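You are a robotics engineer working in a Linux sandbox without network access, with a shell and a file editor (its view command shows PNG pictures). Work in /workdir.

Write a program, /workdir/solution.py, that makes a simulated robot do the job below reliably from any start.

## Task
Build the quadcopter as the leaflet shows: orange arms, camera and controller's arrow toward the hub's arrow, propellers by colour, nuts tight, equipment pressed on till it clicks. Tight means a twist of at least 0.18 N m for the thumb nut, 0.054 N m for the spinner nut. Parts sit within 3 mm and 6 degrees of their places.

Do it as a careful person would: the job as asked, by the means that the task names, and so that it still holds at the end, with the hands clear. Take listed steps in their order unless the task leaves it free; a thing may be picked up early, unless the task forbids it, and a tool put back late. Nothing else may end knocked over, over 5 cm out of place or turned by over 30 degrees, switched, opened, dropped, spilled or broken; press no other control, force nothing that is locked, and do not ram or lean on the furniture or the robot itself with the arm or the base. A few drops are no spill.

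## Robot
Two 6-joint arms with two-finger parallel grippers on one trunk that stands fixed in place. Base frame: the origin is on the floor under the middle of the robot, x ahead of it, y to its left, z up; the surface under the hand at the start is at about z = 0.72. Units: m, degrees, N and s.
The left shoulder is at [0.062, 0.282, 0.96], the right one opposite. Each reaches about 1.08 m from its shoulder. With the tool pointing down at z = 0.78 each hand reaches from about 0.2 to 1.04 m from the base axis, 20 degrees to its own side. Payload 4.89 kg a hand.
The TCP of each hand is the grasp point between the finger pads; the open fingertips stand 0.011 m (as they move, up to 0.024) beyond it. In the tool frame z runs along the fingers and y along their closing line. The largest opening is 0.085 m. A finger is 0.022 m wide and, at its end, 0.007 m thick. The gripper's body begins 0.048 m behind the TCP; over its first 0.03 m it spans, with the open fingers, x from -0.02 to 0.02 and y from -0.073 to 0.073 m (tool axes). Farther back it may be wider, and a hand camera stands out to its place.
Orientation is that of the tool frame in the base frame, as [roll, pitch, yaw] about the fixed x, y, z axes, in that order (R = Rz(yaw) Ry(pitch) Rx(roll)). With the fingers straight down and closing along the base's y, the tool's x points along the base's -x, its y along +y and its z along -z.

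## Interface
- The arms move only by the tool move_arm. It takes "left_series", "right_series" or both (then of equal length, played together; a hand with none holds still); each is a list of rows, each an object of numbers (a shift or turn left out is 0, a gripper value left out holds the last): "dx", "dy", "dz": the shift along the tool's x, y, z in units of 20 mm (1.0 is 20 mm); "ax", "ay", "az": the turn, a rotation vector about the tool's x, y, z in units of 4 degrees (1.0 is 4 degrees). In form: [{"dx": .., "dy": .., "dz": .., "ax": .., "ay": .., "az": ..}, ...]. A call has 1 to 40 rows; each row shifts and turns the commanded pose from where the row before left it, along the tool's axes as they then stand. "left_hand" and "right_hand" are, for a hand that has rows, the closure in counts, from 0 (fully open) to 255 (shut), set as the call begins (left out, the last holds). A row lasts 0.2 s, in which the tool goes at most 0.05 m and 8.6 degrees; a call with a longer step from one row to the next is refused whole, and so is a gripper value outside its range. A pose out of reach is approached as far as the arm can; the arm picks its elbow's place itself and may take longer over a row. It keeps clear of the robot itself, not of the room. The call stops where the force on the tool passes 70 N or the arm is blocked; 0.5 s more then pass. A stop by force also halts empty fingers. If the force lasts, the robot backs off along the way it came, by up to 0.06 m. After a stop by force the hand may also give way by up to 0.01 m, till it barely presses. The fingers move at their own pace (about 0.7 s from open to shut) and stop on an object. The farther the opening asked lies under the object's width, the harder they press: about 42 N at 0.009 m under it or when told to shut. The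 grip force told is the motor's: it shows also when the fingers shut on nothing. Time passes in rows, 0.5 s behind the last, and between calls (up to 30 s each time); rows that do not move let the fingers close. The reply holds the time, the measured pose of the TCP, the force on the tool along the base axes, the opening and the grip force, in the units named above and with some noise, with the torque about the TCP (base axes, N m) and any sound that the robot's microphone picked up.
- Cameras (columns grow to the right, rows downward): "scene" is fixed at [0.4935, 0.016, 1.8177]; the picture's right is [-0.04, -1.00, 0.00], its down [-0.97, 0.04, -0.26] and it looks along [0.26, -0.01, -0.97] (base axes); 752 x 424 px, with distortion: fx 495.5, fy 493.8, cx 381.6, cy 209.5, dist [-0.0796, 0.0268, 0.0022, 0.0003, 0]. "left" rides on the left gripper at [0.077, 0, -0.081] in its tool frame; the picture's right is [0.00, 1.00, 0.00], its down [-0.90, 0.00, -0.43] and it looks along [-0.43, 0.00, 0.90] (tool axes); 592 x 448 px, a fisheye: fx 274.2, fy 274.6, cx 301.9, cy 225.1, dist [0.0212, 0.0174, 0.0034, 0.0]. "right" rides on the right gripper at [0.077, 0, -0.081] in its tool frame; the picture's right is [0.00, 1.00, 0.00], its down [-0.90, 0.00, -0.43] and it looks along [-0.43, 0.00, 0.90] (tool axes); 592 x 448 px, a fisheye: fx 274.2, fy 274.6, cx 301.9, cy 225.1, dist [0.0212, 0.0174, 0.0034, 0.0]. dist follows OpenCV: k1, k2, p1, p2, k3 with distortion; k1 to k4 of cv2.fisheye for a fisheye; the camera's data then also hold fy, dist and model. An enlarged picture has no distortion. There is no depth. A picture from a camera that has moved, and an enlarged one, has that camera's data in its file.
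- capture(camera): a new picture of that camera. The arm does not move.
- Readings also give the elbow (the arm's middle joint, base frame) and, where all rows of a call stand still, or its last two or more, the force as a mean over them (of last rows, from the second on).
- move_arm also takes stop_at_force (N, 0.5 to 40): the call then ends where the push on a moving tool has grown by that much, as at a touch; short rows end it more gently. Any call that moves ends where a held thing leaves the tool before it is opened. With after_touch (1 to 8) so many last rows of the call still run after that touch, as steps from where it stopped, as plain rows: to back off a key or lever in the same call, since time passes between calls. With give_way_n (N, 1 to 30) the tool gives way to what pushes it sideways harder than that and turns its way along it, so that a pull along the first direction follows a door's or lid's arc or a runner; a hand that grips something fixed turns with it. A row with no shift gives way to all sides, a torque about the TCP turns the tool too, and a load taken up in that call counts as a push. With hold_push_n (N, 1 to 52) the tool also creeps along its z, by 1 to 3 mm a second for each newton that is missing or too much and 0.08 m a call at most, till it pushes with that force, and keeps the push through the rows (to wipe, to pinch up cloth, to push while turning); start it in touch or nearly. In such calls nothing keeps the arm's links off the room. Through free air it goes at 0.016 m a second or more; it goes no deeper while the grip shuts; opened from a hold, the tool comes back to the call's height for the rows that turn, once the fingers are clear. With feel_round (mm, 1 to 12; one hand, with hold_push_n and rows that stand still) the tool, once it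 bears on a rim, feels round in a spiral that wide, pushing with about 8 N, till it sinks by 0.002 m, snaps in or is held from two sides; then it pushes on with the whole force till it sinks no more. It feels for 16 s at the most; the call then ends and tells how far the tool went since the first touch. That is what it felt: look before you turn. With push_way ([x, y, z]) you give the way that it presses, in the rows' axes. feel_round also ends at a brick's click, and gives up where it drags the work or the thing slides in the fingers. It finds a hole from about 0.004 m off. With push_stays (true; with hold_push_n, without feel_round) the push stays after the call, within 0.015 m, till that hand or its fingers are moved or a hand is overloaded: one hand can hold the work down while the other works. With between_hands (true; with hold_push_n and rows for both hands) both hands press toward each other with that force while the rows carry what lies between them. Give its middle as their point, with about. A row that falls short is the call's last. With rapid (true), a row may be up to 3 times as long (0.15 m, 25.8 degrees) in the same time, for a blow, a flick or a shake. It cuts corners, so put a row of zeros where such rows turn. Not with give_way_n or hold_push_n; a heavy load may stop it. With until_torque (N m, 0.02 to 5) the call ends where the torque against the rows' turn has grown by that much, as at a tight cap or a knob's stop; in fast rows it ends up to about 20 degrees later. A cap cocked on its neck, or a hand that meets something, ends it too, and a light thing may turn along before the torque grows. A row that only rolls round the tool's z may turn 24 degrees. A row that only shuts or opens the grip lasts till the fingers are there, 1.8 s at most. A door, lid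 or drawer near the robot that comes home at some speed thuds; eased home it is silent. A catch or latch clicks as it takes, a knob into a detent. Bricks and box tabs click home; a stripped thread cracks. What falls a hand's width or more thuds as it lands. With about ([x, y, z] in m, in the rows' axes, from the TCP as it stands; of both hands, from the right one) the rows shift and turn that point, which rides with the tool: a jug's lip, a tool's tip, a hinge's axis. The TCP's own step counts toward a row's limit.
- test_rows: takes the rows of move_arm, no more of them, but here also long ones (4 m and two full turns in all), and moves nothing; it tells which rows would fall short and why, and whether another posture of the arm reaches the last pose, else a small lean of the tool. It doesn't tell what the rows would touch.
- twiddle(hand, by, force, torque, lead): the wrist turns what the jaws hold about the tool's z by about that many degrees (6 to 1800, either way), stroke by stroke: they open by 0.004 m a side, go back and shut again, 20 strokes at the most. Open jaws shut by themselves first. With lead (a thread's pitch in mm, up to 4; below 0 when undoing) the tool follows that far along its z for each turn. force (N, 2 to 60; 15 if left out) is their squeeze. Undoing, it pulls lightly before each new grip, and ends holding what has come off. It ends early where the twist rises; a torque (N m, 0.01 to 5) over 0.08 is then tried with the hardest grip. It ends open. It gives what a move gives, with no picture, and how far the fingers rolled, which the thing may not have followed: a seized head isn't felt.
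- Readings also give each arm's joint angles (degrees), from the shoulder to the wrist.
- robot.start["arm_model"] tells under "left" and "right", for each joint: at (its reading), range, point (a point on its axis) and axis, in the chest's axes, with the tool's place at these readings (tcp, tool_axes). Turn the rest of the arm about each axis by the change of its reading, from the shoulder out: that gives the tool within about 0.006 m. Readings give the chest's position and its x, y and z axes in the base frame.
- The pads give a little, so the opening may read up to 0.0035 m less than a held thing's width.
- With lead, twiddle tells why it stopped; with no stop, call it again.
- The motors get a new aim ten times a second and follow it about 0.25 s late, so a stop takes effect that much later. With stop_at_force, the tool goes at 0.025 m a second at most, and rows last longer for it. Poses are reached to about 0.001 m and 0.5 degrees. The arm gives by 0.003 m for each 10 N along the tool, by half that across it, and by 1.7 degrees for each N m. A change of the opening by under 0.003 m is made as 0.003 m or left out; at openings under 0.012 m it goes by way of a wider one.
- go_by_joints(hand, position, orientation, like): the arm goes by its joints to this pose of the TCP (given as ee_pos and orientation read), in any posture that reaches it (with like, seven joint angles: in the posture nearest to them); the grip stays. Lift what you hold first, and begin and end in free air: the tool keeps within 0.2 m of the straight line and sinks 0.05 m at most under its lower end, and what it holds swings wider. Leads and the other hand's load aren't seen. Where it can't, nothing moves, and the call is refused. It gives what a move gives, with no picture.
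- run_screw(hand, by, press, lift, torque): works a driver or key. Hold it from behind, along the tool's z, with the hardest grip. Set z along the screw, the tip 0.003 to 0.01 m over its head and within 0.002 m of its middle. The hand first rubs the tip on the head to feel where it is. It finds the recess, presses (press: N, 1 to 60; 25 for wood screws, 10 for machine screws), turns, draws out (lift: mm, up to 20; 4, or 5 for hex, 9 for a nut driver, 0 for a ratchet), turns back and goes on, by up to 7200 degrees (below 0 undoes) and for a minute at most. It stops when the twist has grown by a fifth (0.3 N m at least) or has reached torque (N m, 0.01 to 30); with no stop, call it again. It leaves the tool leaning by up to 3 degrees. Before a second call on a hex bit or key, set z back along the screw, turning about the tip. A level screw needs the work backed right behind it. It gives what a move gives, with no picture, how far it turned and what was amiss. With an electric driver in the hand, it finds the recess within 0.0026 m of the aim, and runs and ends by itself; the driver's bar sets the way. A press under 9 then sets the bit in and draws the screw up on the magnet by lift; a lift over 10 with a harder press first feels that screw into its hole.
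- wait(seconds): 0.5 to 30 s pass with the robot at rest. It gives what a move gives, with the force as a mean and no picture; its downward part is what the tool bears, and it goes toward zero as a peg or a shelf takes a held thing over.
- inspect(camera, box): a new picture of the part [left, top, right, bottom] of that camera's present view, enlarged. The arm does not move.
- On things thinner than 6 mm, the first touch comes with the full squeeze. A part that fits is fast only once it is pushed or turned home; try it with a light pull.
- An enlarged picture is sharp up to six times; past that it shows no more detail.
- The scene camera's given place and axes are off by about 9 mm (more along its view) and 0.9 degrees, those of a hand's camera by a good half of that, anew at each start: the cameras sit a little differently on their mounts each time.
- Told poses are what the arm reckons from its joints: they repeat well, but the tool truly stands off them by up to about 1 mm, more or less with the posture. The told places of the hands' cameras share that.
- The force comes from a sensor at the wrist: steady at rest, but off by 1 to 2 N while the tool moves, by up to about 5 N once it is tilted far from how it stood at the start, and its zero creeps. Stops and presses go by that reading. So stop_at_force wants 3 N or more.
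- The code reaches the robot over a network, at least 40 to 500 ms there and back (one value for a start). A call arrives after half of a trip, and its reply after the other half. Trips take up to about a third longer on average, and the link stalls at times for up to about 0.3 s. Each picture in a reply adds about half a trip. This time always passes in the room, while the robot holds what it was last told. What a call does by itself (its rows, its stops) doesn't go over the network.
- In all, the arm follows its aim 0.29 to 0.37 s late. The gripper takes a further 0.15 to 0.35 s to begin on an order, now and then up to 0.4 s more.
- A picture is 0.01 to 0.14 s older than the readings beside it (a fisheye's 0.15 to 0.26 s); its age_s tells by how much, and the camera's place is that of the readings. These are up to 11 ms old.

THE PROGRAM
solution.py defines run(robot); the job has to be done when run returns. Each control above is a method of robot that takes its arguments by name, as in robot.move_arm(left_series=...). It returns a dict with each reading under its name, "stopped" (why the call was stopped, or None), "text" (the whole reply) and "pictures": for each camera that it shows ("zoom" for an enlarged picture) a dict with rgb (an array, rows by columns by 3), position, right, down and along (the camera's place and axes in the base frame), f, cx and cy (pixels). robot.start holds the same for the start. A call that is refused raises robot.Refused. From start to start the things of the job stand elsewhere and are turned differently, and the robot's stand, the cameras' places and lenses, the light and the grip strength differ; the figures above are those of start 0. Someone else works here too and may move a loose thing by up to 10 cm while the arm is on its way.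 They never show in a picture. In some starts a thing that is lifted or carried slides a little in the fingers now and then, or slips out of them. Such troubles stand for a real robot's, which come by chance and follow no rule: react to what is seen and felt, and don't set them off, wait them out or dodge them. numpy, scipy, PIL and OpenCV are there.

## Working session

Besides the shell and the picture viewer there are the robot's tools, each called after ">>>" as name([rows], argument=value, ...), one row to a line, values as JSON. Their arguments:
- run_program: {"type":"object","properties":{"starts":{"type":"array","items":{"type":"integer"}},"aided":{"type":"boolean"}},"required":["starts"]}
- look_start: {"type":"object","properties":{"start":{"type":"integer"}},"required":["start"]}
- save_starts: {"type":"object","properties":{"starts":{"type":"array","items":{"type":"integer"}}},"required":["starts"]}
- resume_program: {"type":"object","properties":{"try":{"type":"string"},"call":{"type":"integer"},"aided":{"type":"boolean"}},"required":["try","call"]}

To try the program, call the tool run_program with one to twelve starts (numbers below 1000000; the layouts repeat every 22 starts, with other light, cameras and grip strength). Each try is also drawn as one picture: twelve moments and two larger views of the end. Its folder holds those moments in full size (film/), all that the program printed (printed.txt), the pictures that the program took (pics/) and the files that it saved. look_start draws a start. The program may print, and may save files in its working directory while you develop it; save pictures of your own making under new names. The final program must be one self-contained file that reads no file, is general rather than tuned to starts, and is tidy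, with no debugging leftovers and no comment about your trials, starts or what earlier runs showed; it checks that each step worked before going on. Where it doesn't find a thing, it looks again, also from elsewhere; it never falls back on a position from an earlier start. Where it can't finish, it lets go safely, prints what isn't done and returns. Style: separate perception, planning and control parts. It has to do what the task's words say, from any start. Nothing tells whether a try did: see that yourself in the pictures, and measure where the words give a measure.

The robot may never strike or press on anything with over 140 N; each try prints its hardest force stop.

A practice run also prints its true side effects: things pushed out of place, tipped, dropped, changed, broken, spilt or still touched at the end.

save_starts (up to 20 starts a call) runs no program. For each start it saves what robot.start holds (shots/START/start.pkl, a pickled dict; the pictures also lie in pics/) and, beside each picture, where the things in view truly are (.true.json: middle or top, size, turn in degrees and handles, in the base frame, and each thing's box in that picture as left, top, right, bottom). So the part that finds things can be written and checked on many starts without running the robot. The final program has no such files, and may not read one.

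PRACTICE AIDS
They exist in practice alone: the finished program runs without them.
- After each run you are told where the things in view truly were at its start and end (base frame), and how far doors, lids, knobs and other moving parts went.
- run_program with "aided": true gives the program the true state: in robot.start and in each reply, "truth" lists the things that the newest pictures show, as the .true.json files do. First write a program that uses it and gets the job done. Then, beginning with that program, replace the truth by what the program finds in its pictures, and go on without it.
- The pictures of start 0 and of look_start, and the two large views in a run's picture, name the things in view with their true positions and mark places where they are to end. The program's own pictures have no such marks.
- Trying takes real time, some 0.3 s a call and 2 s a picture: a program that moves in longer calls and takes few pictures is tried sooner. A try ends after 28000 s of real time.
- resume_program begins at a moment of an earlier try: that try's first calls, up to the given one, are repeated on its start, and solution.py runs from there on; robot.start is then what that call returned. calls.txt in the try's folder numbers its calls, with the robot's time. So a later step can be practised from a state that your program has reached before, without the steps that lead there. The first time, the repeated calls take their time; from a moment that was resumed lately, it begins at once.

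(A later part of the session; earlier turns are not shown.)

View /workdir/runs/016_start3/film.png

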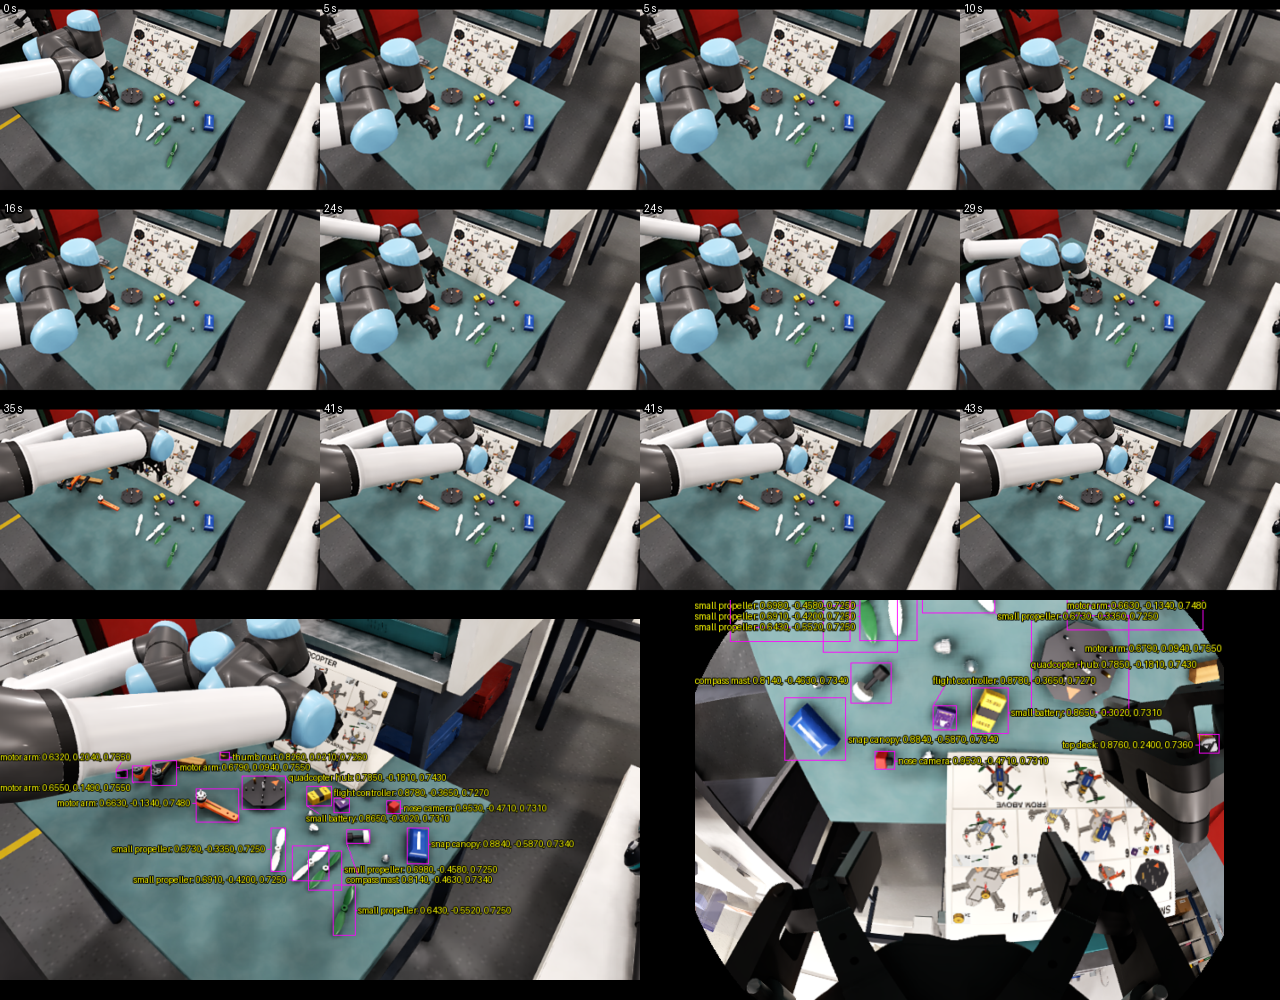

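```bash
cd /workdir; ls; ls src dev; wc -l src/*.py dev/*.py
```

```text
dev
pics
runs
shots
solution.py
src
start0
v
dev:
__pycache__
cal.pkl
core.py
fit2.py
fit3.py
fit4.py
fitdims.py
kin0.py
lib.py
models.py
mont.py
phys.py
st_arms.pkl
st_battery.pkl
st_batteryon.pkl
st_camera.pkl
st_cameraon.pkl
st_canopy.pkl
st_canopyon.pkl
st_controller.pkl
st_controlleron.pkl
st_deck.pkl
st_hub.pkl
st_maston.pkl
st_nut2on.pkl
st_nuton.pkl
st_props.pkl
st_thumbon.pkl

src:
a_geometry.py
b_parts.py
c_view.py
e_linkage.py
g_hand.py
  196 src/a_geometry.py
  103 src/b_parts.py
  221 src/c_view.py
   70 src/e_linkage.py
   66 src/g_hand.py
   15 dev/core.py
   19 dev/fit2.py
   35 dev/fit3.py
   24 dev/fit4.py
   79 dev/fitdims.py
   44 dev/kin0.py
   59 dev/lib.py
   66 dev/models.py
   21 dev/mont.py
  102 dev/phys.py
 1120 total
```

```bash
cd /workdir; cat src/a_geometry.py src/b_parts.py
```

```text
"""Builds the small quadcopter of the leaflet with two arms.

The file has four parts: the parts' shapes, perception (pictures to poses), planning (grasps,
free places, arm postures) and control (motions and the building steps).  Lengths are in metres
and angles in degrees; only the shapes are written in millimetres.  A pose is a 4 x 4 matrix.
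"""
import functools
import itertools

import cv2
import numpy as np
from scipy import ndimage
from scipy.spatial import ConvexHull
from scipy.spatial.transform import Rotation

MM = 0.001
X, Y, Z = np.eye(3)


# ======================================================================================
# Geometry
# ======================================================================================

def pose(rotation=np.eye(3), place=(0.0, 0.0, 0.0)):
    T = np.eye(4)
    T[:3, :3], T[:3, 3] = rotation, place
    return T


def shift(*by):
    return pose(place=by[0] if len(by) == 1 else by)


def turn(axis, degrees=1.0):
    return pose(cv2.Rodrigues(np.radians(degrees) * np.asarray(axis, float))[0])


def inverse(T):
    return pose(T[:3, :3].T, -T[:3, :3].T @ T[:3, 3])


def carry(T, points):
    return np.asarray(points) @ T[:3, :3].T + T[:3, 3]


def unit(v):
    return v / np.maximum(np.linalg.norm(v, axis=-1, keepdims=True), 1e-12)


def length(v):
    return float(np.linalg.norm(v))


def rotation_vector(T):
    return Rotation.from_matrix(T[:3, :3]).as_rotvec(degrees=True)


def angle_between(a, b):
    return float(np.degrees(np.arccos(np.clip(unit(a) @ unit(b), -1, 1))))


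def bearing(v):
    return float(np.degrees(np.arctan2(v[1], v[0])))


def wrap(degrees, period=360.0):
    return (degrees + period / 2) % period - period / 2


def about(point, T):
    """The motion T, with its turn taken about a point."""
    return shift(point) @ T @ shift(-np.asarray(point))


def nudge(step):
    """A small motion from a shift and a rotation vector in radians."""
    return pose(cv2.Rodrigues(np.asarray(step[3:6], float))[0], step[:3])


def swing(a, b):
    """The least turn that takes direction a to direction b."""
    axis = np.cross(a, b)
    if length(axis) < 1e-9:
        axis = np.cross(a, X if abs(unit(a)[0]) < 0.9 else Y)
    return turn(unit(axis), angle_between(a, b))


def between(A, B, share):
    T = A @ turn(rotation_vector(inverse(A) @ B), share)
    T[:3, 3] = A[:3, 3] + share * (B[:3, 3] - A[:3, 3])
    return T


# ======================================================================================
# Shapes: every part is a union of convex, coloured solids
# ======================================================================================

COLOURS = dict(table=(112, 165, 165), dark=(70, 70, 76), black=(25, 25, 28), steel=(175, 178, 182),
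               grey=(200, 200, 205), white=(245, 245, 245), orange=(250, 130, 50),
               yellow=(240, 215, 45), brass=(190, 165, 40), red=(215, 45, 45),
               blue=(35, 95, 205), purple=(120, 60, 185), green=(60, 160, 80), wood=(230, 185, 115))
COLOUR = {name: i for i, name in enumerate(COLOURS)}


class Solid:
    def __init__(self, points, colour):
        self.points, self.colour = np.asarray(points, float), colour
        hull = ConvexHull(self.points)
        self.planes = hull.equations[np.unique(hull.equations.round(6), axis=0, return_index=True)[1]]
        self.middle = (self.points.min(0) + self.points.max(0)) / 2
        self.radius = np.linalg.norm(self.points - self.middle, axis=1).max()
        facet, corner = np.nonzero(hull.neighbors > np.arange(len(hull.neighbors))[:, None])
        ends = np.stack([hull.simplices[facet, (corner + k) % 3] for k in (1, 2)], 1)
        sides = hull.equations[np.stack([facet, hull.neighbors[facet, corner]], 1), :3]
        bent = (sides[:, 0] * sides[:, 1]).sum(1) < 0.99999
        self.ends, self.sides = ends[bent], sides[bent]

    def moved(self, T):
        return Solid(carry(T, self.points), self.colour)


def prism(outline, low, high, colour):
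    return Solid([(x * MM, y * MM, z * MM) for z in (low, high) for x, y in outline], colour)


def mirrored(half):
    return list(half) + [(x, -y) for x, y in half if y]


def block(x0, x1, y0, y1, low, high, colour):
    return prism([(x0, y0), (x1, y0), (x1, y1), (x0, y1)], low, high, colour)


def stack(levels, colour, x=0.0):
    """A solid through rectangles (half length, half width, height)."""
    return Solid([((x + i * a) * MM, j * b * MM, z * MM) for a, b, z in levels
                  for i in (-1, 1) for j in (-1, 1)], colour)


def lathe(profile, colour, x=0.0, y=0.0, facets=None):
    """A solid of revolution through (radius, height) pairs."""
    facets = facets or (16 if profile[0][0] < 4.5 else 28)
    a = np.arange(facets) * 2 * np.pi / facets
    grow = 1 + 3.3 / facets ** 2
    return Solid(np.vstack([np.stack([x + grow * r * np.cos(a), y + grow * r * np.sin(a), z + 0 * a], 1)
                            for r, z in profile]) * MM, colour)


def hole(radius, top, x=0.0, y=0.0):
    return lathe([(radius, top - 0.2), (radius, top + 0.03)], 'black', x, y)


class Shape:
    def __init__(self, solids):
        self.solids = solids
        self.points = np.vstack([s.points for s in solids])
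        first = np.cumsum([0] + [len(s.points) for s in solids])
        self.ends = np.vstack([s.ends + k for s, k in zip(solids, first)])
        self.sides = np.vstack([s.sides for s in solids])
        self.sharp = (self.sides[:, 0] * self.sides[:, 1]).sum(1) < 0.8
        self.middles = np.array([s.middle for s in solids])
        self.radii = np.array([s.radius for s in solids])
        self.middle = (self.points.min(0) + self.points.max(0)) / 2
        self.radius = np.linalg.norm(self.points - self.middle, axis=1).max()

    def cast(self, origin, rays):
        """Distance, colour and normal of the first surface that each unit ray meets."""
        far, colour, normal = np.full(len(rays), np.inf), np.zeros(len(rays), int), np.zeros((len(rays), 3))
        to = self.middles - origin
        near = (to * to).sum(1) - (rays @ to.T) ** 2 < self.radii ** 2
        for k in np.nonzero(near.any(0))[0]:
            solid, which = self.solids[k], np.nonzero(near[:, k])[0]
            slope = rays[which] @ solid.planes[:, :3].T
            t = -(solid.planes[:, :3] @ origin + solid.planes[:, 3]) / np.where(slope == 0, 1e-12, slope)
            entry = np.where(slope < 0, t, -np.inf)
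            face, t_in = entry.argmax(1), entry.max(1)
            hit = (t_in < np.where(slope >= 0, t, np.inf).min(1)) & (t_in > 0) & (t_in < far[which])
            which = which[hit]
            far[which], colour[which], normal[which] = t_in[hit], COLOUR[solid.colour], solid.planes[face[hit], :3]
        return far, colour, normal


def cast(bodies, origin, rays):
    """Casts rays at placed shapes; also tells which of them each ray meets (-1: none)."""
    n = len(rays)
    far, colour, normal, owner = np.full(n, np.inf), np.zeros(n, int), np.zeros((n, 3)), np.full(n, -1)
    for k, (shape, T) in enumerate(bodies):
        local, ways = carry(inverse(T), origin), rays @ T[:3, :3]
        to = shape.middle - local
        which = np.nonzero(to @ to - (ways @ to) ** 2 < shape.radius ** 2)[0]
        if len(which):
            t, c, m = shape.cast(local, ways[which])
            hit = t < far[which]
            which = which[hit]
            far[which], colour[which], normal[which], owner[which] = t[hit], c[hit], m[hit] @ T[:3, :3].T, k
    return far, colour, normal, owner


def hub_shape():
    corners = [(i * a, j * b) for a, b in ((55.43, 22.96), (22.96, 55.43)) for i in (-1, 1) for j in (-1, 1)]
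    solids = [prism(corners, 15, 19, 'dark'), prism(mirrored([(33.9, 11.2), (52.2, 0)]), 18.9, 19.2, 'orange'),
              lathe([(2.92, 19), (2.92, 35.4), (1.85, 38)], 'brass', 0, 36),
              lathe([(2.9, 19), (2.9, 30.2)], 'black'), lathe([(2.9, 30.2), (2.9, 45.5), (2, 47)], 'steel')]
    for r, i, j in itertools.product((28, 46), (-0.7071, 0.7071), (-0.7071, 0.7071)):
        solids += [lathe([(2.46, 19), (2.46, 26.1), (1.31, 28.2)], 'black', i * r, j * r),
                   lathe([(1.31, 28), (1.31, 28.23)], 'steel', i * r, j * r)]
    return Shape(solids)


def arm_shape(colour):
    rings = [(7, 0, 4.2, 'black'), (14, 19, 29, colour), (12.9, 29, 31.8, 'steel'), (12.9, 31.8, 41.9, 'black'),
             (12.9, 41.9, 47.4, 'steel'), (8, 47.4, 50.1, 'steel')]
    return Shape([prism(mirrored([(-10, 7), (-8, 9), (97, 9)]), 19, 29, colour), hole(2.82, 29), hole(2.82, 29, 18),
                  lathe([(6.6, 4.2), (8.7, 19)], colour, 97), hole(11.1, 47.4, 97),
                  lathe([(2.5, 50.1), (2.5, 69.5), (1.47, 71)], 'steel', 97)]
                 + [lathe([(r, low), (r, high)], c, 97) for r, low, high, c in rings]
                 + [block(39, 85, y - 1, y + 1, 29, 29.8, c) for y, c in ((2, 'yellow'), (0, 'black'), (-2, 'red'))])


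def deck_shape():
    solids = [prism(mirrored([(98, 18), (92, 24), (-88, 24), (-112, 12)]), 0, 4.1, 'grey'),
              prism(mirrored([(48, 24), (22, 48), (-22, 48), (-48, 24)]), 0, 4.1, 'grey'),
              hole(3.25, 4.1), hole(3.25, 4.1, 0, 36), lathe([(2.9, 4.1), (2.9, 14), (1.8, 16)], 'dark', -98)]
    for x, a, b, wall in ((44, 14.6, 14.6, 4), (81, 9.6, 11.6, 3), (-52.5, 28.6, 15.6, 3)):
        for s in (-1, 1):
            solids += [block(x - a - wall, x + a + wall, s * b, s * (b + wall), 4.1, 7.1, 'dark'),
                       block(x + s * a, x + s * (a + wall), -b, b, 4.1, 7.1, 'dark')]
    return Shape(solids)


def thumb_nut_shape():
    return Shape([lathe([(13, 0), (13, 12), (12.2, 12.8)], 'brass'), hole(3.28, 12.8)])


def camera_shape():
    lens = lathe([(6.9, 9), (6.9, 19), (6.2, 19.8)], 'black').moved(shift(0, 0, 12.5 * MM) @ turn(Y, 90))
    return Shape([stack([(9, 11, 0), (9, 11, 20.1), (8, 10, 21.2)], 'red'), lens])


def battery_shape():
    return Shape([stack([(28, 15, 0), (28, 15, 20.1), (27, 14, 21)], 'yellow'),
                  stack([(7.3, 15.2, 14), (7.3, 15.2, 21.2)], 'dark')])


def controller_shape():
    return Shape([stack([(14, 14, 0), (14, 14, 13), (13.07, 13.07, 14.03)], 'purple'),
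                  prism(mirrored([(1.95, 6.1), (11.2, 0)]), 13.9, 14.25, 'white')])


def canopy_shape():
    return Shape([stack([(42.6, 21.9, 0), (42.6, 21.9, 20.6), (34, 13, 27.8)], 'blue'),
                  stack([(27, 3.5, 27.7), (27, 3.5, 28)], 'white')])


def mast_shape():
    return Shape([lathe([(10.3, 0), (10.3, 13.75)], 'black'), lathe([(3.9, 13.75), (3.9, 39.8)], 'black'),
                  lathe([(15.5, 39.8), (15.5, 48.7), (13, 51.9)], 'white')])


def propeller_shape(colour, twist):
    solids = [lathe([(7.4, 0), (7.4, 10.9)], colour), hole(2.75, 10.9)]
    widths = ((7, 4.4), (17, 7.85), (30, 9.26), (47, 7.87), (58, 5.2), (63.5, 1.6))
    for s in (-1, 1):
        solids.append(Solid([(s * r * MM, s * j * w * MM, (z + j * w * twist) * MM)
                             for r, w in widths for j in (-1, 1) for z in (5.3, 6.3)], colour))
    return Shape(solids)


def spinner_shape():
    return Shape([lathe([(9, 0), (9, 11), (8.4, 13.75), (7, 17.1), (3, 21.3)], 'steel'),
                  lathe([(2.7, -0.03), (2.7, 0.2)], 'black')])


PAD_WIDTH, PAD_LENGTH, WIDEST = 22 * MM, 37.5 * MM, 85 * MM
CAMERA_MOUNT = pose(np.array([[0, 1, 0], [-0.9028, 0, -0.4301], [-0.4301, 0, 0.9028]]).T, (0.077, 0, -0.0813))


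def tip_reach(opening):
    """How far the fingertips stand beyond the TCP."""
    return MM * np.interp(opening / MM, [0, 11, 21, 32, 40, 52, 68, 85], [23.9, 24.3, 24.1, 23.4, 22.5, 20.4, 16.7, 10.9])


@functools.lru_cache(None)
def finger_shape(millimetres):
    """Both fingers and the palm at an opening, in the tool frame."""
    y, tip = millimetres / 2, tip_reach(millimetres * MM) / MM
    links = ((14, y + 1, tip - 38), (14, y + 14, tip - 36), (14, y + 31, tip - 46), (19, y + 1, tip - 50),
             (19, 13, -85), (19, max(y + 33, 56), -95))
    solids = [block(-18, 18, -30, 30, -112, -50, 'black')]
    for s in (-1, 1):
        solids += [block(-11, 11, s * y, s * (y + 7.5), tip - 37.5, tip, 'steel'),
                   block(-7.5, 7.5, s * (y + 7), s * (y + 13), tip - 40, tip - 6, 'black'),
                   Solid([(i * a * MM, s * b * MM, z * MM) for i in (-1, 1) for a, b, z in links], 'black')]
    return Shape(solids)


def wrist_solids():
    return [lathe([(38, -180), (38, -108)], 'black', facets=8), block(-57, -30, -20, 20, -133, -94, 'black'),
            block(36, 106, -16, 16, -126, -84, 'black'), lathe([(45, -242), (45, -180)], 'black', facets=8)]
```

```bash
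cd /workdir; cat src/c_view.py src/e_linkage.py src/g_hand.py
```

```text
# ======================================================================================
# Perception: pictures, edges and pose fitting
# ======================================================================================

def to_lab(rgb):
    """Lightness and colour, weighted so that shadows count for less than a change of colour."""
    return cv2.cvtColor(np.asarray(rgb, np.float32) / 255, cv2.COLOR_RGB2Lab) * np.float32([1, 1.6, 1.6])


LAB = to_lab([list(COLOURS.values())])[0]


def sample(image, pixels):
    flat = np.float32(pixels).reshape(-1, 2)
    padded = np.zeros((-(-len(flat) // 1024) * 1024, 2), np.float32)
    padded[:len(flat)] = flat
    found = cv2.remap(image, padded.reshape(-1, 1024, 2), None, cv2.INTER_LINEAR, borderMode=cv2.BORDER_REPLICATE)
    return found.reshape((-1,) + image.shape[2:])[:len(flat)].reshape(pixels.shape[:-1] + image.shape[2:])


class View:
    """A picture with its lens and its camera's pose (axes: right, down, along)."""

    def __init__(self, picture, camera, blockers=()):
        self.rgb = np.asarray(picture['rgb'])
        self.camera, self.blockers = camera, list(blockers)
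        self.f = np.array([picture['f'], picture.get('fy', picture['f'])])
        self.centre = np.array([picture['cx'], picture['cy']])
        self.fisheye = np.asarray(picture['dist']) if picture.get('model') == 'fisheye' else None
        self.size = np.array(self.rgb.shape[1::-1])
        self.lab = cv2.GaussianBlur(to_lab(self.rgb), (0, 0), 0.7)

    def slopes(self):
        soft = cv2.GaussianBlur(self.lab, (0, 0), 1.6)
        return [cv2.Sobel(soft, -1, 1 - k, k) / 8 for k in (0, 1)]

    @property
    def origin(self):
        return self.camera[:3, 3]

    def bend(self, angle):
        return angle * np.polyval(np.r_[self.fisheye[::-1], 1.0], angle ** 2)

    def project(self, points):
        P = carry(inverse(self.camera), points)
        if self.fisheye is None:
            return P[..., :2] / np.maximum(P[..., 2:], 1e-4) * self.f + self.centre
        r = np.maximum(np.linalg.norm(P[..., :2], axis=-1, keepdims=True), 1e-9)
        return P[..., :2] / r * self.bend(np.arctan2(r, P[..., 2:])) * self.f + self.centre

    def rays(self, pixels):
        m = (np.asarray(pixels, float) - self.centre) / self.f
        if self.fisheye is None:
            local = unit(np.concatenate([m, np.ones_like(m[..., :1])], -1))
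        else:
            angles = np.linspace(0, 1.6, 400)
            a = np.interp(np.linalg.norm(m, axis=-1, keepdims=True), self.bend(angles), angles)
            local = np.concatenate([unit(m) * np.sin(a), np.cos(a)], -1)
        return local @ self.camera[:3, :3].T

    def on_level(self, pixels, z):
        rays = self.rays(pixels)
        return self.origin + rays * (z - self.origin[2]) / np.minimum(rays[..., 2:], -1e-3)

    def inside(self, pixels, margin=3):
        ok = ((pixels >= margin) & (pixels <= self.size - 1 - margin)).all(-1)
        if self.fisheye is not None:
            ok &= np.linalg.norm((pixels - self.centre) / self.f, axis=-1) < 1.08
        return ok

    def pixel_size(self, point):
        """The length that one pixel covers at a point."""
        way = np.asarray(point) - self.origin
        across = unit(np.cross(way, self.camera[:3, 0])) * MM
        return MM / length(self.project(point + across) - self.project(point))


class Outline:
    """Points on the edges of a placed shape that a view shows, and the picture's edges near them."""

    def __init__(self, view, shape, T, others=(), spacing=4.0):
        self.view = view
        eye = carry(inverse(T), view.origin)
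        a, b = shape.points[shape.ends[:, 0]], shape.points[shape.ends[:, 1]]
        facing = (shape.sides * (eye - a)[:, None]).sum(2) > 0
        edges = np.nonzero((facing[:, 0] != facing[:, 1]) | (facing[:, 0] & shape.sharp))[0]
        spans = np.linalg.norm(view.project(carry(T, a[edges])) - view.project(carry(T, b[edges])), axis=1)
        run = np.r_[0, np.cumsum(np.minimum(spans, 900))]
        marks = np.arange(spacing / 2, run[-1], spacing)
        k = np.searchsorted(run, marks) - 1
        edge, share = edges[k], ((marks - run[k]) / (run[k + 1] - run[k]))[:, None]
        local = a[edge] * (1 - share) + b[edge] * share
        shown = view.inside(view.project(carry(T, local)), 5)
        edge, share, local = edge[shown], share[shown], local[shown]

        points = carry(T, local)
        sight = points - view.origin
        depth = np.linalg.norm(sight, axis=1)
        along = unit(b[edge] - a[edge]) @ T[:3, :3].T
        pixel = view.pixel_size(carry(T, shape.middle))
        aside = unit(np.cross(along, sight)) * pixel * 1.2
        bodies = [(shape, T)] + list(others) + view.blockers
        far, colour, normal, owner = (np.stack(np.split(m, 2)) for m in cast(
            bodies, view.origin, unit(np.vstack([sight - aside, sight + aside]))))
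        far = np.minimum(far, 9.0)
        near = 7 * pixel + np.where(shape.sharp[edge], 0.3, 2.5) * MM
        own = ((owner == 0) & (abs(far - depth) < near)).any(0)
        free = far.min(0) > depth - near
        painted = colour[0] != colour[1]
        folded = ((normal[0] * normal[1]).sum(1) < 0.8) | (abs(far[0] - far[1]) > 12 * pixel + MM)
        keep = own & free & (painted | folded)

        self.edge, self.share, self.local = edge[keep], share[keep], local[keep]
        self.pixels = view.project(points[keep])
        tangent = unit(view.project(points[keep] + along[keep] * 1e-4) - self.pixels)
        self.normal = tangent[:, ::-1] * [1, -1]
        self.normal *= np.sign(((view.project(points[keep] + aside[keep]) - self.pixels) * self.normal).sum(1))[:, None]
        self.colours, self.owners = colour[:, keep], owner[:, keep]
        self.weight = np.where(painted[keep], 1.0, 0.4)
        change = LAB[self.colours[1]] - LAB[self.colours[0]]
        self.change = unit(change)
        self.sure = np.clip(np.linalg.norm(change, axis=1) / 40, 0, 1) * (self.colours != COLOUR['steel']).all(0)
        self.found = self.strength = None

    def __len__(self):
        return len(self.local)

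    def response(self, reach, step=1.0):
        """How much the picture looks like each edge, at offsets across it."""
        offsets = np.arange(-reach - 2 * step, reach + 2.5 * step, step)
        line = self.pixels[:, None] + self.normal[:, None] * offsets[None, :, None]
        tangent = (self.normal[:, ::-1] * [1, -1])[:, None]
        profile = sum(sample(self.view.lab, line + k * tangent) for k in (-1.2, 0, 1.2)) / 3
        slope = (profile[:, 2:] - profile[:, :-2]) / (2 * step)
        size = np.linalg.norm(slope, axis=2)
        agree = (slope * self.change[:, None]).sum(2) / (size + 1e-6)
        return offsets[1:-1], size * (1 - 0.45 * self.sure[:, None] * (1 - agree)) * self.view.inside(line[:, 1:-1], 1)

    def search(self, reach):
        """Keeps the three best edges of the picture across each point."""
        offsets, r = self.response(max(reach, 2), 0.5 if reach <= 4 else 1.0)
        left, mid, right = r[:, :-2], r[:, 1:-1], r[:, 2:]
        peaks = np.where((mid > left) & (mid >= right) & (mid > 1.2), mid, 0)
        best = np.argsort(-peaks, axis=1)[:, :3]
        l, m, r = (np.take_along_axis(v, best, 1) for v in (left, mid, right))
        fine = np.clip(0.5 * (l - r) / np.minimum(l - 2 * m + r, -1e-6), -0.5, 0.5)
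        self.found = offsets[1:-1][best] + fine * (offsets[1] - offsets[0])
        peak = np.take_along_axis(peaks, best, 1)
        self.strength = peak / (peak + 4) * np.sqrt(peak / (peak[:, :1] + 1e-6))

    def across(self, T, camera=None):
        """How far each point lies across its edge from where it was sampled."""
        points = carry(T if camera is None else self.view.camera @ inverse(camera) @ T, self.local)
        return ((self.view.project(points) - self.pixels) * self.normal).sum(1)

    def match(self, at, spread):
        """The miss of each point to its likeliest picture edge, and a weight for it."""
        miss = at[:, None] - self.found
        weight = self.strength / (1 + (miss / spread) ** 2) ** 2
        best = weight.argmax(1)[:, None]
        return np.take_along_axis(miss, best, 1)[:, 0], np.take_along_axis(weight, best, 1)[:, 0] * self.weight


def settle(outlines, place, slack, spread, start, rounds=5):
    """Robust least squares for the unknowns x; place(x, k) gives outline k's pose and camera.

    slack is each unknown's spread about zero.  Gives x and its covariance.
    """
    x, n = np.array(start, float), len(slack)
    slopes = [np.stack([(o.across(*place(x + 1e-5 * e, k)) - o.across(*place(x, k))) / 1e-5 for e in np.eye(n)], 1)
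              for k, o in enumerate(outlines)]
    for r in range(rounds):
        H, g = np.diag(1 / np.square(slack)), x / np.square(slack)
        for k, (o, J) in enumerate(zip(outlines, slopes)):
            miss, weight = o.match(o.across(*place(x, k)), spread * (1.6 - 0.9 * r / (rounds - 1)))
            weight = weight / (4 * max(spread, 1.0) ** 2)
            H, g = H + J.T @ (J * weight[:, None]), g + J.T @ (weight * miss)
        x = x - np.linalg.solve(H, g)
    return x, np.linalg.inv(H)


def hunt(views, shape, T, poses, others=(), keep=1):
    """The poses, of many near T, at which the shape's outline lies on the most picture edges."""
    poses, total = np.asarray(poses), 0.0
    for view in views:
        outline = Outline(view, shape, T, others, 7.0)
        if len(outline):
            pixels = view.project(outline.local @ poses[:, :3, :3].transpose(0, 2, 1) + poses[:, None, :3, 3])
            slope = sum(sample(view.slopes[k], pixels) * outline.normal[:, k, None] for k in (0, 1))
            size = np.linalg.norm(slope, axis=2)
            size *= 1 - 0.45 * outline.sure * (1 - (slope * outline.change).sum(2) / (size + 1e-6))
            total = total + (size / (size + 3) * outline.weight * view.inside(pixels, 0)).sum(1)
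    return poses[np.argsort(-(total + np.zeros(len(poses))))[:keep]]


def refine(views, shape, T, slack, others=(), reaches=(10, 5, 3), frame=np.eye(4)):
    """Fits a pose to the pictures' edges.  slack: its spread along and about the frame's axes (m, degrees)."""
    pivot = pose(frame[:3, :3], carry(T, shape.middle))
    back, x = inverse(pivot) @ T, np.zeros(6)
    for reach in reaches:
        outlines = [Outline(view, shape, pivot @ nudge(x) @ back, others) for view in views]
        outlines = [outline for outline in outlines if len(outline)]
        for outline in outlines:
            outline.search(reach)
        x, _ = settle(outlines, lambda x, k: (pivot @ nudge(x) @ back, None),
                      np.r_[slack[:3], np.radians(slack[3:])], reach / 2.5, x)
    return pivot @ nudge(x) @ back


def agreement(views, shape, T, others=(), spread=1.2):
    """The share of the shape's outline that lies on the pictures' edges."""
    hits, total = 0.0, 0.0
    for view in views:
        outline = Outline(view, shape, T, others)
        if len(outline):
            outline.search(3)
            hits, total = hits + outline.match(np.zeros(len(outline)), spread)[1].sum(), total + outline.weight.sum()
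    return hits / (total + 3)


# ======================================================================================
# Planning: arm postures
# ======================================================================================

DOWN = pose(np.diag([-1.0, 1.0, -1.0]))
SIDES = ('left', 'right')


def spin(vectors, axis, angles):
    """Turns vectors about a unit axis by angles in radians."""
    c, s = np.cos(angles)[..., None], np.sin(angles)[..., None]
    return vectors * c + np.cross(axis, vectors) * s + (vectors * axis).sum(-1, keepdims=True) * axis * (1 - c)


def angle_round(axis, a, b):
    """The turn about a unit axis, in radians, that takes a toward b."""
    flat = (a * b).sum(-1) - (a * axis).sum(-1) * (b * axis).sum(-1)
    return np.arctan2((np.cross(a, b) * axis).sum(-1), flat)


class Linkage:
    """Closed-form joint angles of one arm, in the posture family that it starts in."""

    def __init__(self, start, side):
        model, used = start['arm_model'][side], [0, 1, 3, 4, 5, 6]
        chest = pose(np.array(start['chest axes']).T, start['chest position'])
        self.zero, self.limits = np.array(model['at'])[used], np.array(model['range'])[used]
        self.points = carry(chest, np.array(model['point'])[used])
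        self.axes = unit(np.array(model['axis'])[used] @ chest[:3, :3].T)
        self.tool = chest @ pose(np.array(model['tool_axes']).T, model['tcp'])
        self.wrist = self.points[4] + self.axes[4] * ((self.points[5] - self.points[4]) @ self.axes[4])

    def solve(self, tools):
        """For tool poses: joint angles, the spare to the nearest limit in degrees, and points along the links."""
        moves = np.asarray(tools).reshape(-1, 4, 4) @ np.linalg.inv(self.tool)
        R, base, up, n = moves[:, :3, :3], self.points[0], self.axes[0], self.axes[1]
        wrist = R @ self.wrist + moves[:, :3, 3] - base
        ahead = unit(np.cross(n, up) * (np.cross(n, up) @ (self.wrist - base)))
        reach = np.linalg.norm(np.cross(wrist, up), axis=1)
        aside = (self.wrist - base) @ n
        q1 = angle_round(up, n * aside + ahead * np.sqrt(np.maximum(reach ** 2 - aside ** 2, 1e-9))[:, None], wrist)
        wrist, roll = spin(wrist, up, -q1) + base, spin(R @ self.axes[5], up, -q1)
        yaw = unit(np.cross(n, roll)) * np.sign(np.cross(n, self.axes[5]) @ self.axes[4])
        pitch = angle_round(n, self.axes[4], yaw)
        q5 = angle_round(self.axes[4], self.axes[5], spin(roll, n, -pitch))
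        mark = spin(spin(spin(R @ self.tool[:3, 0], up, -q1), n, -pitch), self.axes[4], -q5)
        q6 = angle_round(self.axes[5], self.tool[:3, 0], mark)

        def flat(v):
            return v - (v @ n)[..., None] * n

        upper, fore = flat(self.points[2] - self.points[1]), flat(self.points[3] - self.points[2])
        fourth = wrist - spin(self.wrist - self.points[3], n, pitch)
        span = flat(fourth - self.points[1])
        cosine = ((span ** 2).sum(1) - upper @ upper - fore @ fore) / (2 * length(upper) * length(fore))
        bent = angle_round(n, upper, fore)
        q3 = np.sign(bent) * np.arccos(np.clip(cosine, -1, 1)) - bent
        q2 = angle_round(n, upper + spin(fore, n, q3), span)
        signs = np.sign(self.axes[2:4] @ n)
        q = self.zero + np.degrees(np.stack([q1, q2, q3 * signs[0], (pitch - q2 - q3) * signs[1], q5, q6], 1))
        middle = self.limits.mean(1)
        q = middle + wrap(q - middle)
        spare = np.minimum(q - self.limits[:, 0], self.limits[:, 1] - q) - [0, 0, 18, 0, 0, 0]
        spare[:, 4] = 70 - abs(abs(q[:, 4]) - 90)
        elbow = self.points[1] + spin(self.points[2] - self.points[1], n, q2)
        knee = wrist - spin(self.wrist - self.points[4], n, pitch)
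        links = np.stack([elbow, (elbow + fourth) / 2, fourth, knee, wrist], 1)
        return q, spare.min(1), spin(links - base, up, q1[:, None]) + base


# ======================================================================================
# Control: one hand with its camera
# ======================================================================================

class Hand:
    def __init__(self, robot, side):
        self.robot, self.side = robot, side
        self.linkage, self.mount = Linkage(robot.start, side), CAMERA_MOUNT
        self.lens = View(robot.start['pictures'][side], np.eye(4))
        self.read(robot.start)

    def read(self, reply):
        def value(name):
            return np.array(reply[f'{self.side}_{name}'], float)

        self.pose = pose(Rotation.from_euler('xyz', value('orientation'), degrees=True).as_matrix(), value('ee_pos'))
        self.force, self.torque, self.joints = value('ft_force'), value('ft_torque'), value('joint angles')
        self.opening, self.stopped, self.text = float(value('width')), reply['stopped'], reply['text']

    def rows(self, goals, step, angle):
        """Rows that lead in straight legs from the present pose through the goals."""
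        rows, at = [], self.pose
        for goal in goals:
            gap = inverse(at) @ goal
            count = int(np.ceil(max(length(gap[:3, 3]) / step, length(rotation_vector(gap)) / angle, 1e-6)))
            poses = [between(at, goal, k / count) for k in range(count + 1)]
            for A, B in zip(poses, poses[1:]):
                values = np.r_[(inverse(A) @ B)[:3, 3] / 0.02, rotation_vector(inverse(A) @ B) / 4]
                rows.append(dict(zip(('dx', 'dy', 'dz', 'ax', 'ay', 'az'), map(float, values))))
            at = goal
        return rows

    def play(self, rows, opening=None, **options):
        if opening is not None:
            options[f'{self.side}_hand'] = int(np.clip(round(255 * (1 - opening / WIDEST)), 0, 255))
        for k in range(0, len(rows), 40):
            self.read(self.robot.move_arm(**{f'{self.side}_series': rows[k:k + 40]}, **options))
            if self.stopped:
                break

    def move(self, *goals, step=0.045, angle=8.0, rest=2, opening=None, **options):
        self.play(self.rows(goals, step, angle) + [{}] * rest, opening, **options)

    def set_fingers(self, opening):
        self.play([{}] * 3, opening)

    @property
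    def camera(self):
        return self.pose @ self.mount

    def view(self, reply):
        picture = next(iter(reply['pictures'].values()))
        return View(picture, self.camera, [(finger_shape(round(self.opening / MM)), self.pose)])

    def look_round(self):
        return self.view(self.robot.capture(camera=self.side))

    def look_at(self, points, margin=4):
        """An enlarged picture that holds the points."""
        pixels = self.lens.project(carry(inverse(self.camera), points))
        middle = np.clip((pixels.min(0) + pixels.max(0)) / 2, 60, self.lens.size - 60)
        half = np.clip(np.ptp(pixels, axis=0).max() / 2 + margin, 30, 190)
        box = np.r_[np.maximum(middle - half, 0), np.minimum(middle + half, self.lens.size)]
        return self.view(self.robot.inspect(camera=self.side, box=[int(b) for b in box]))
```

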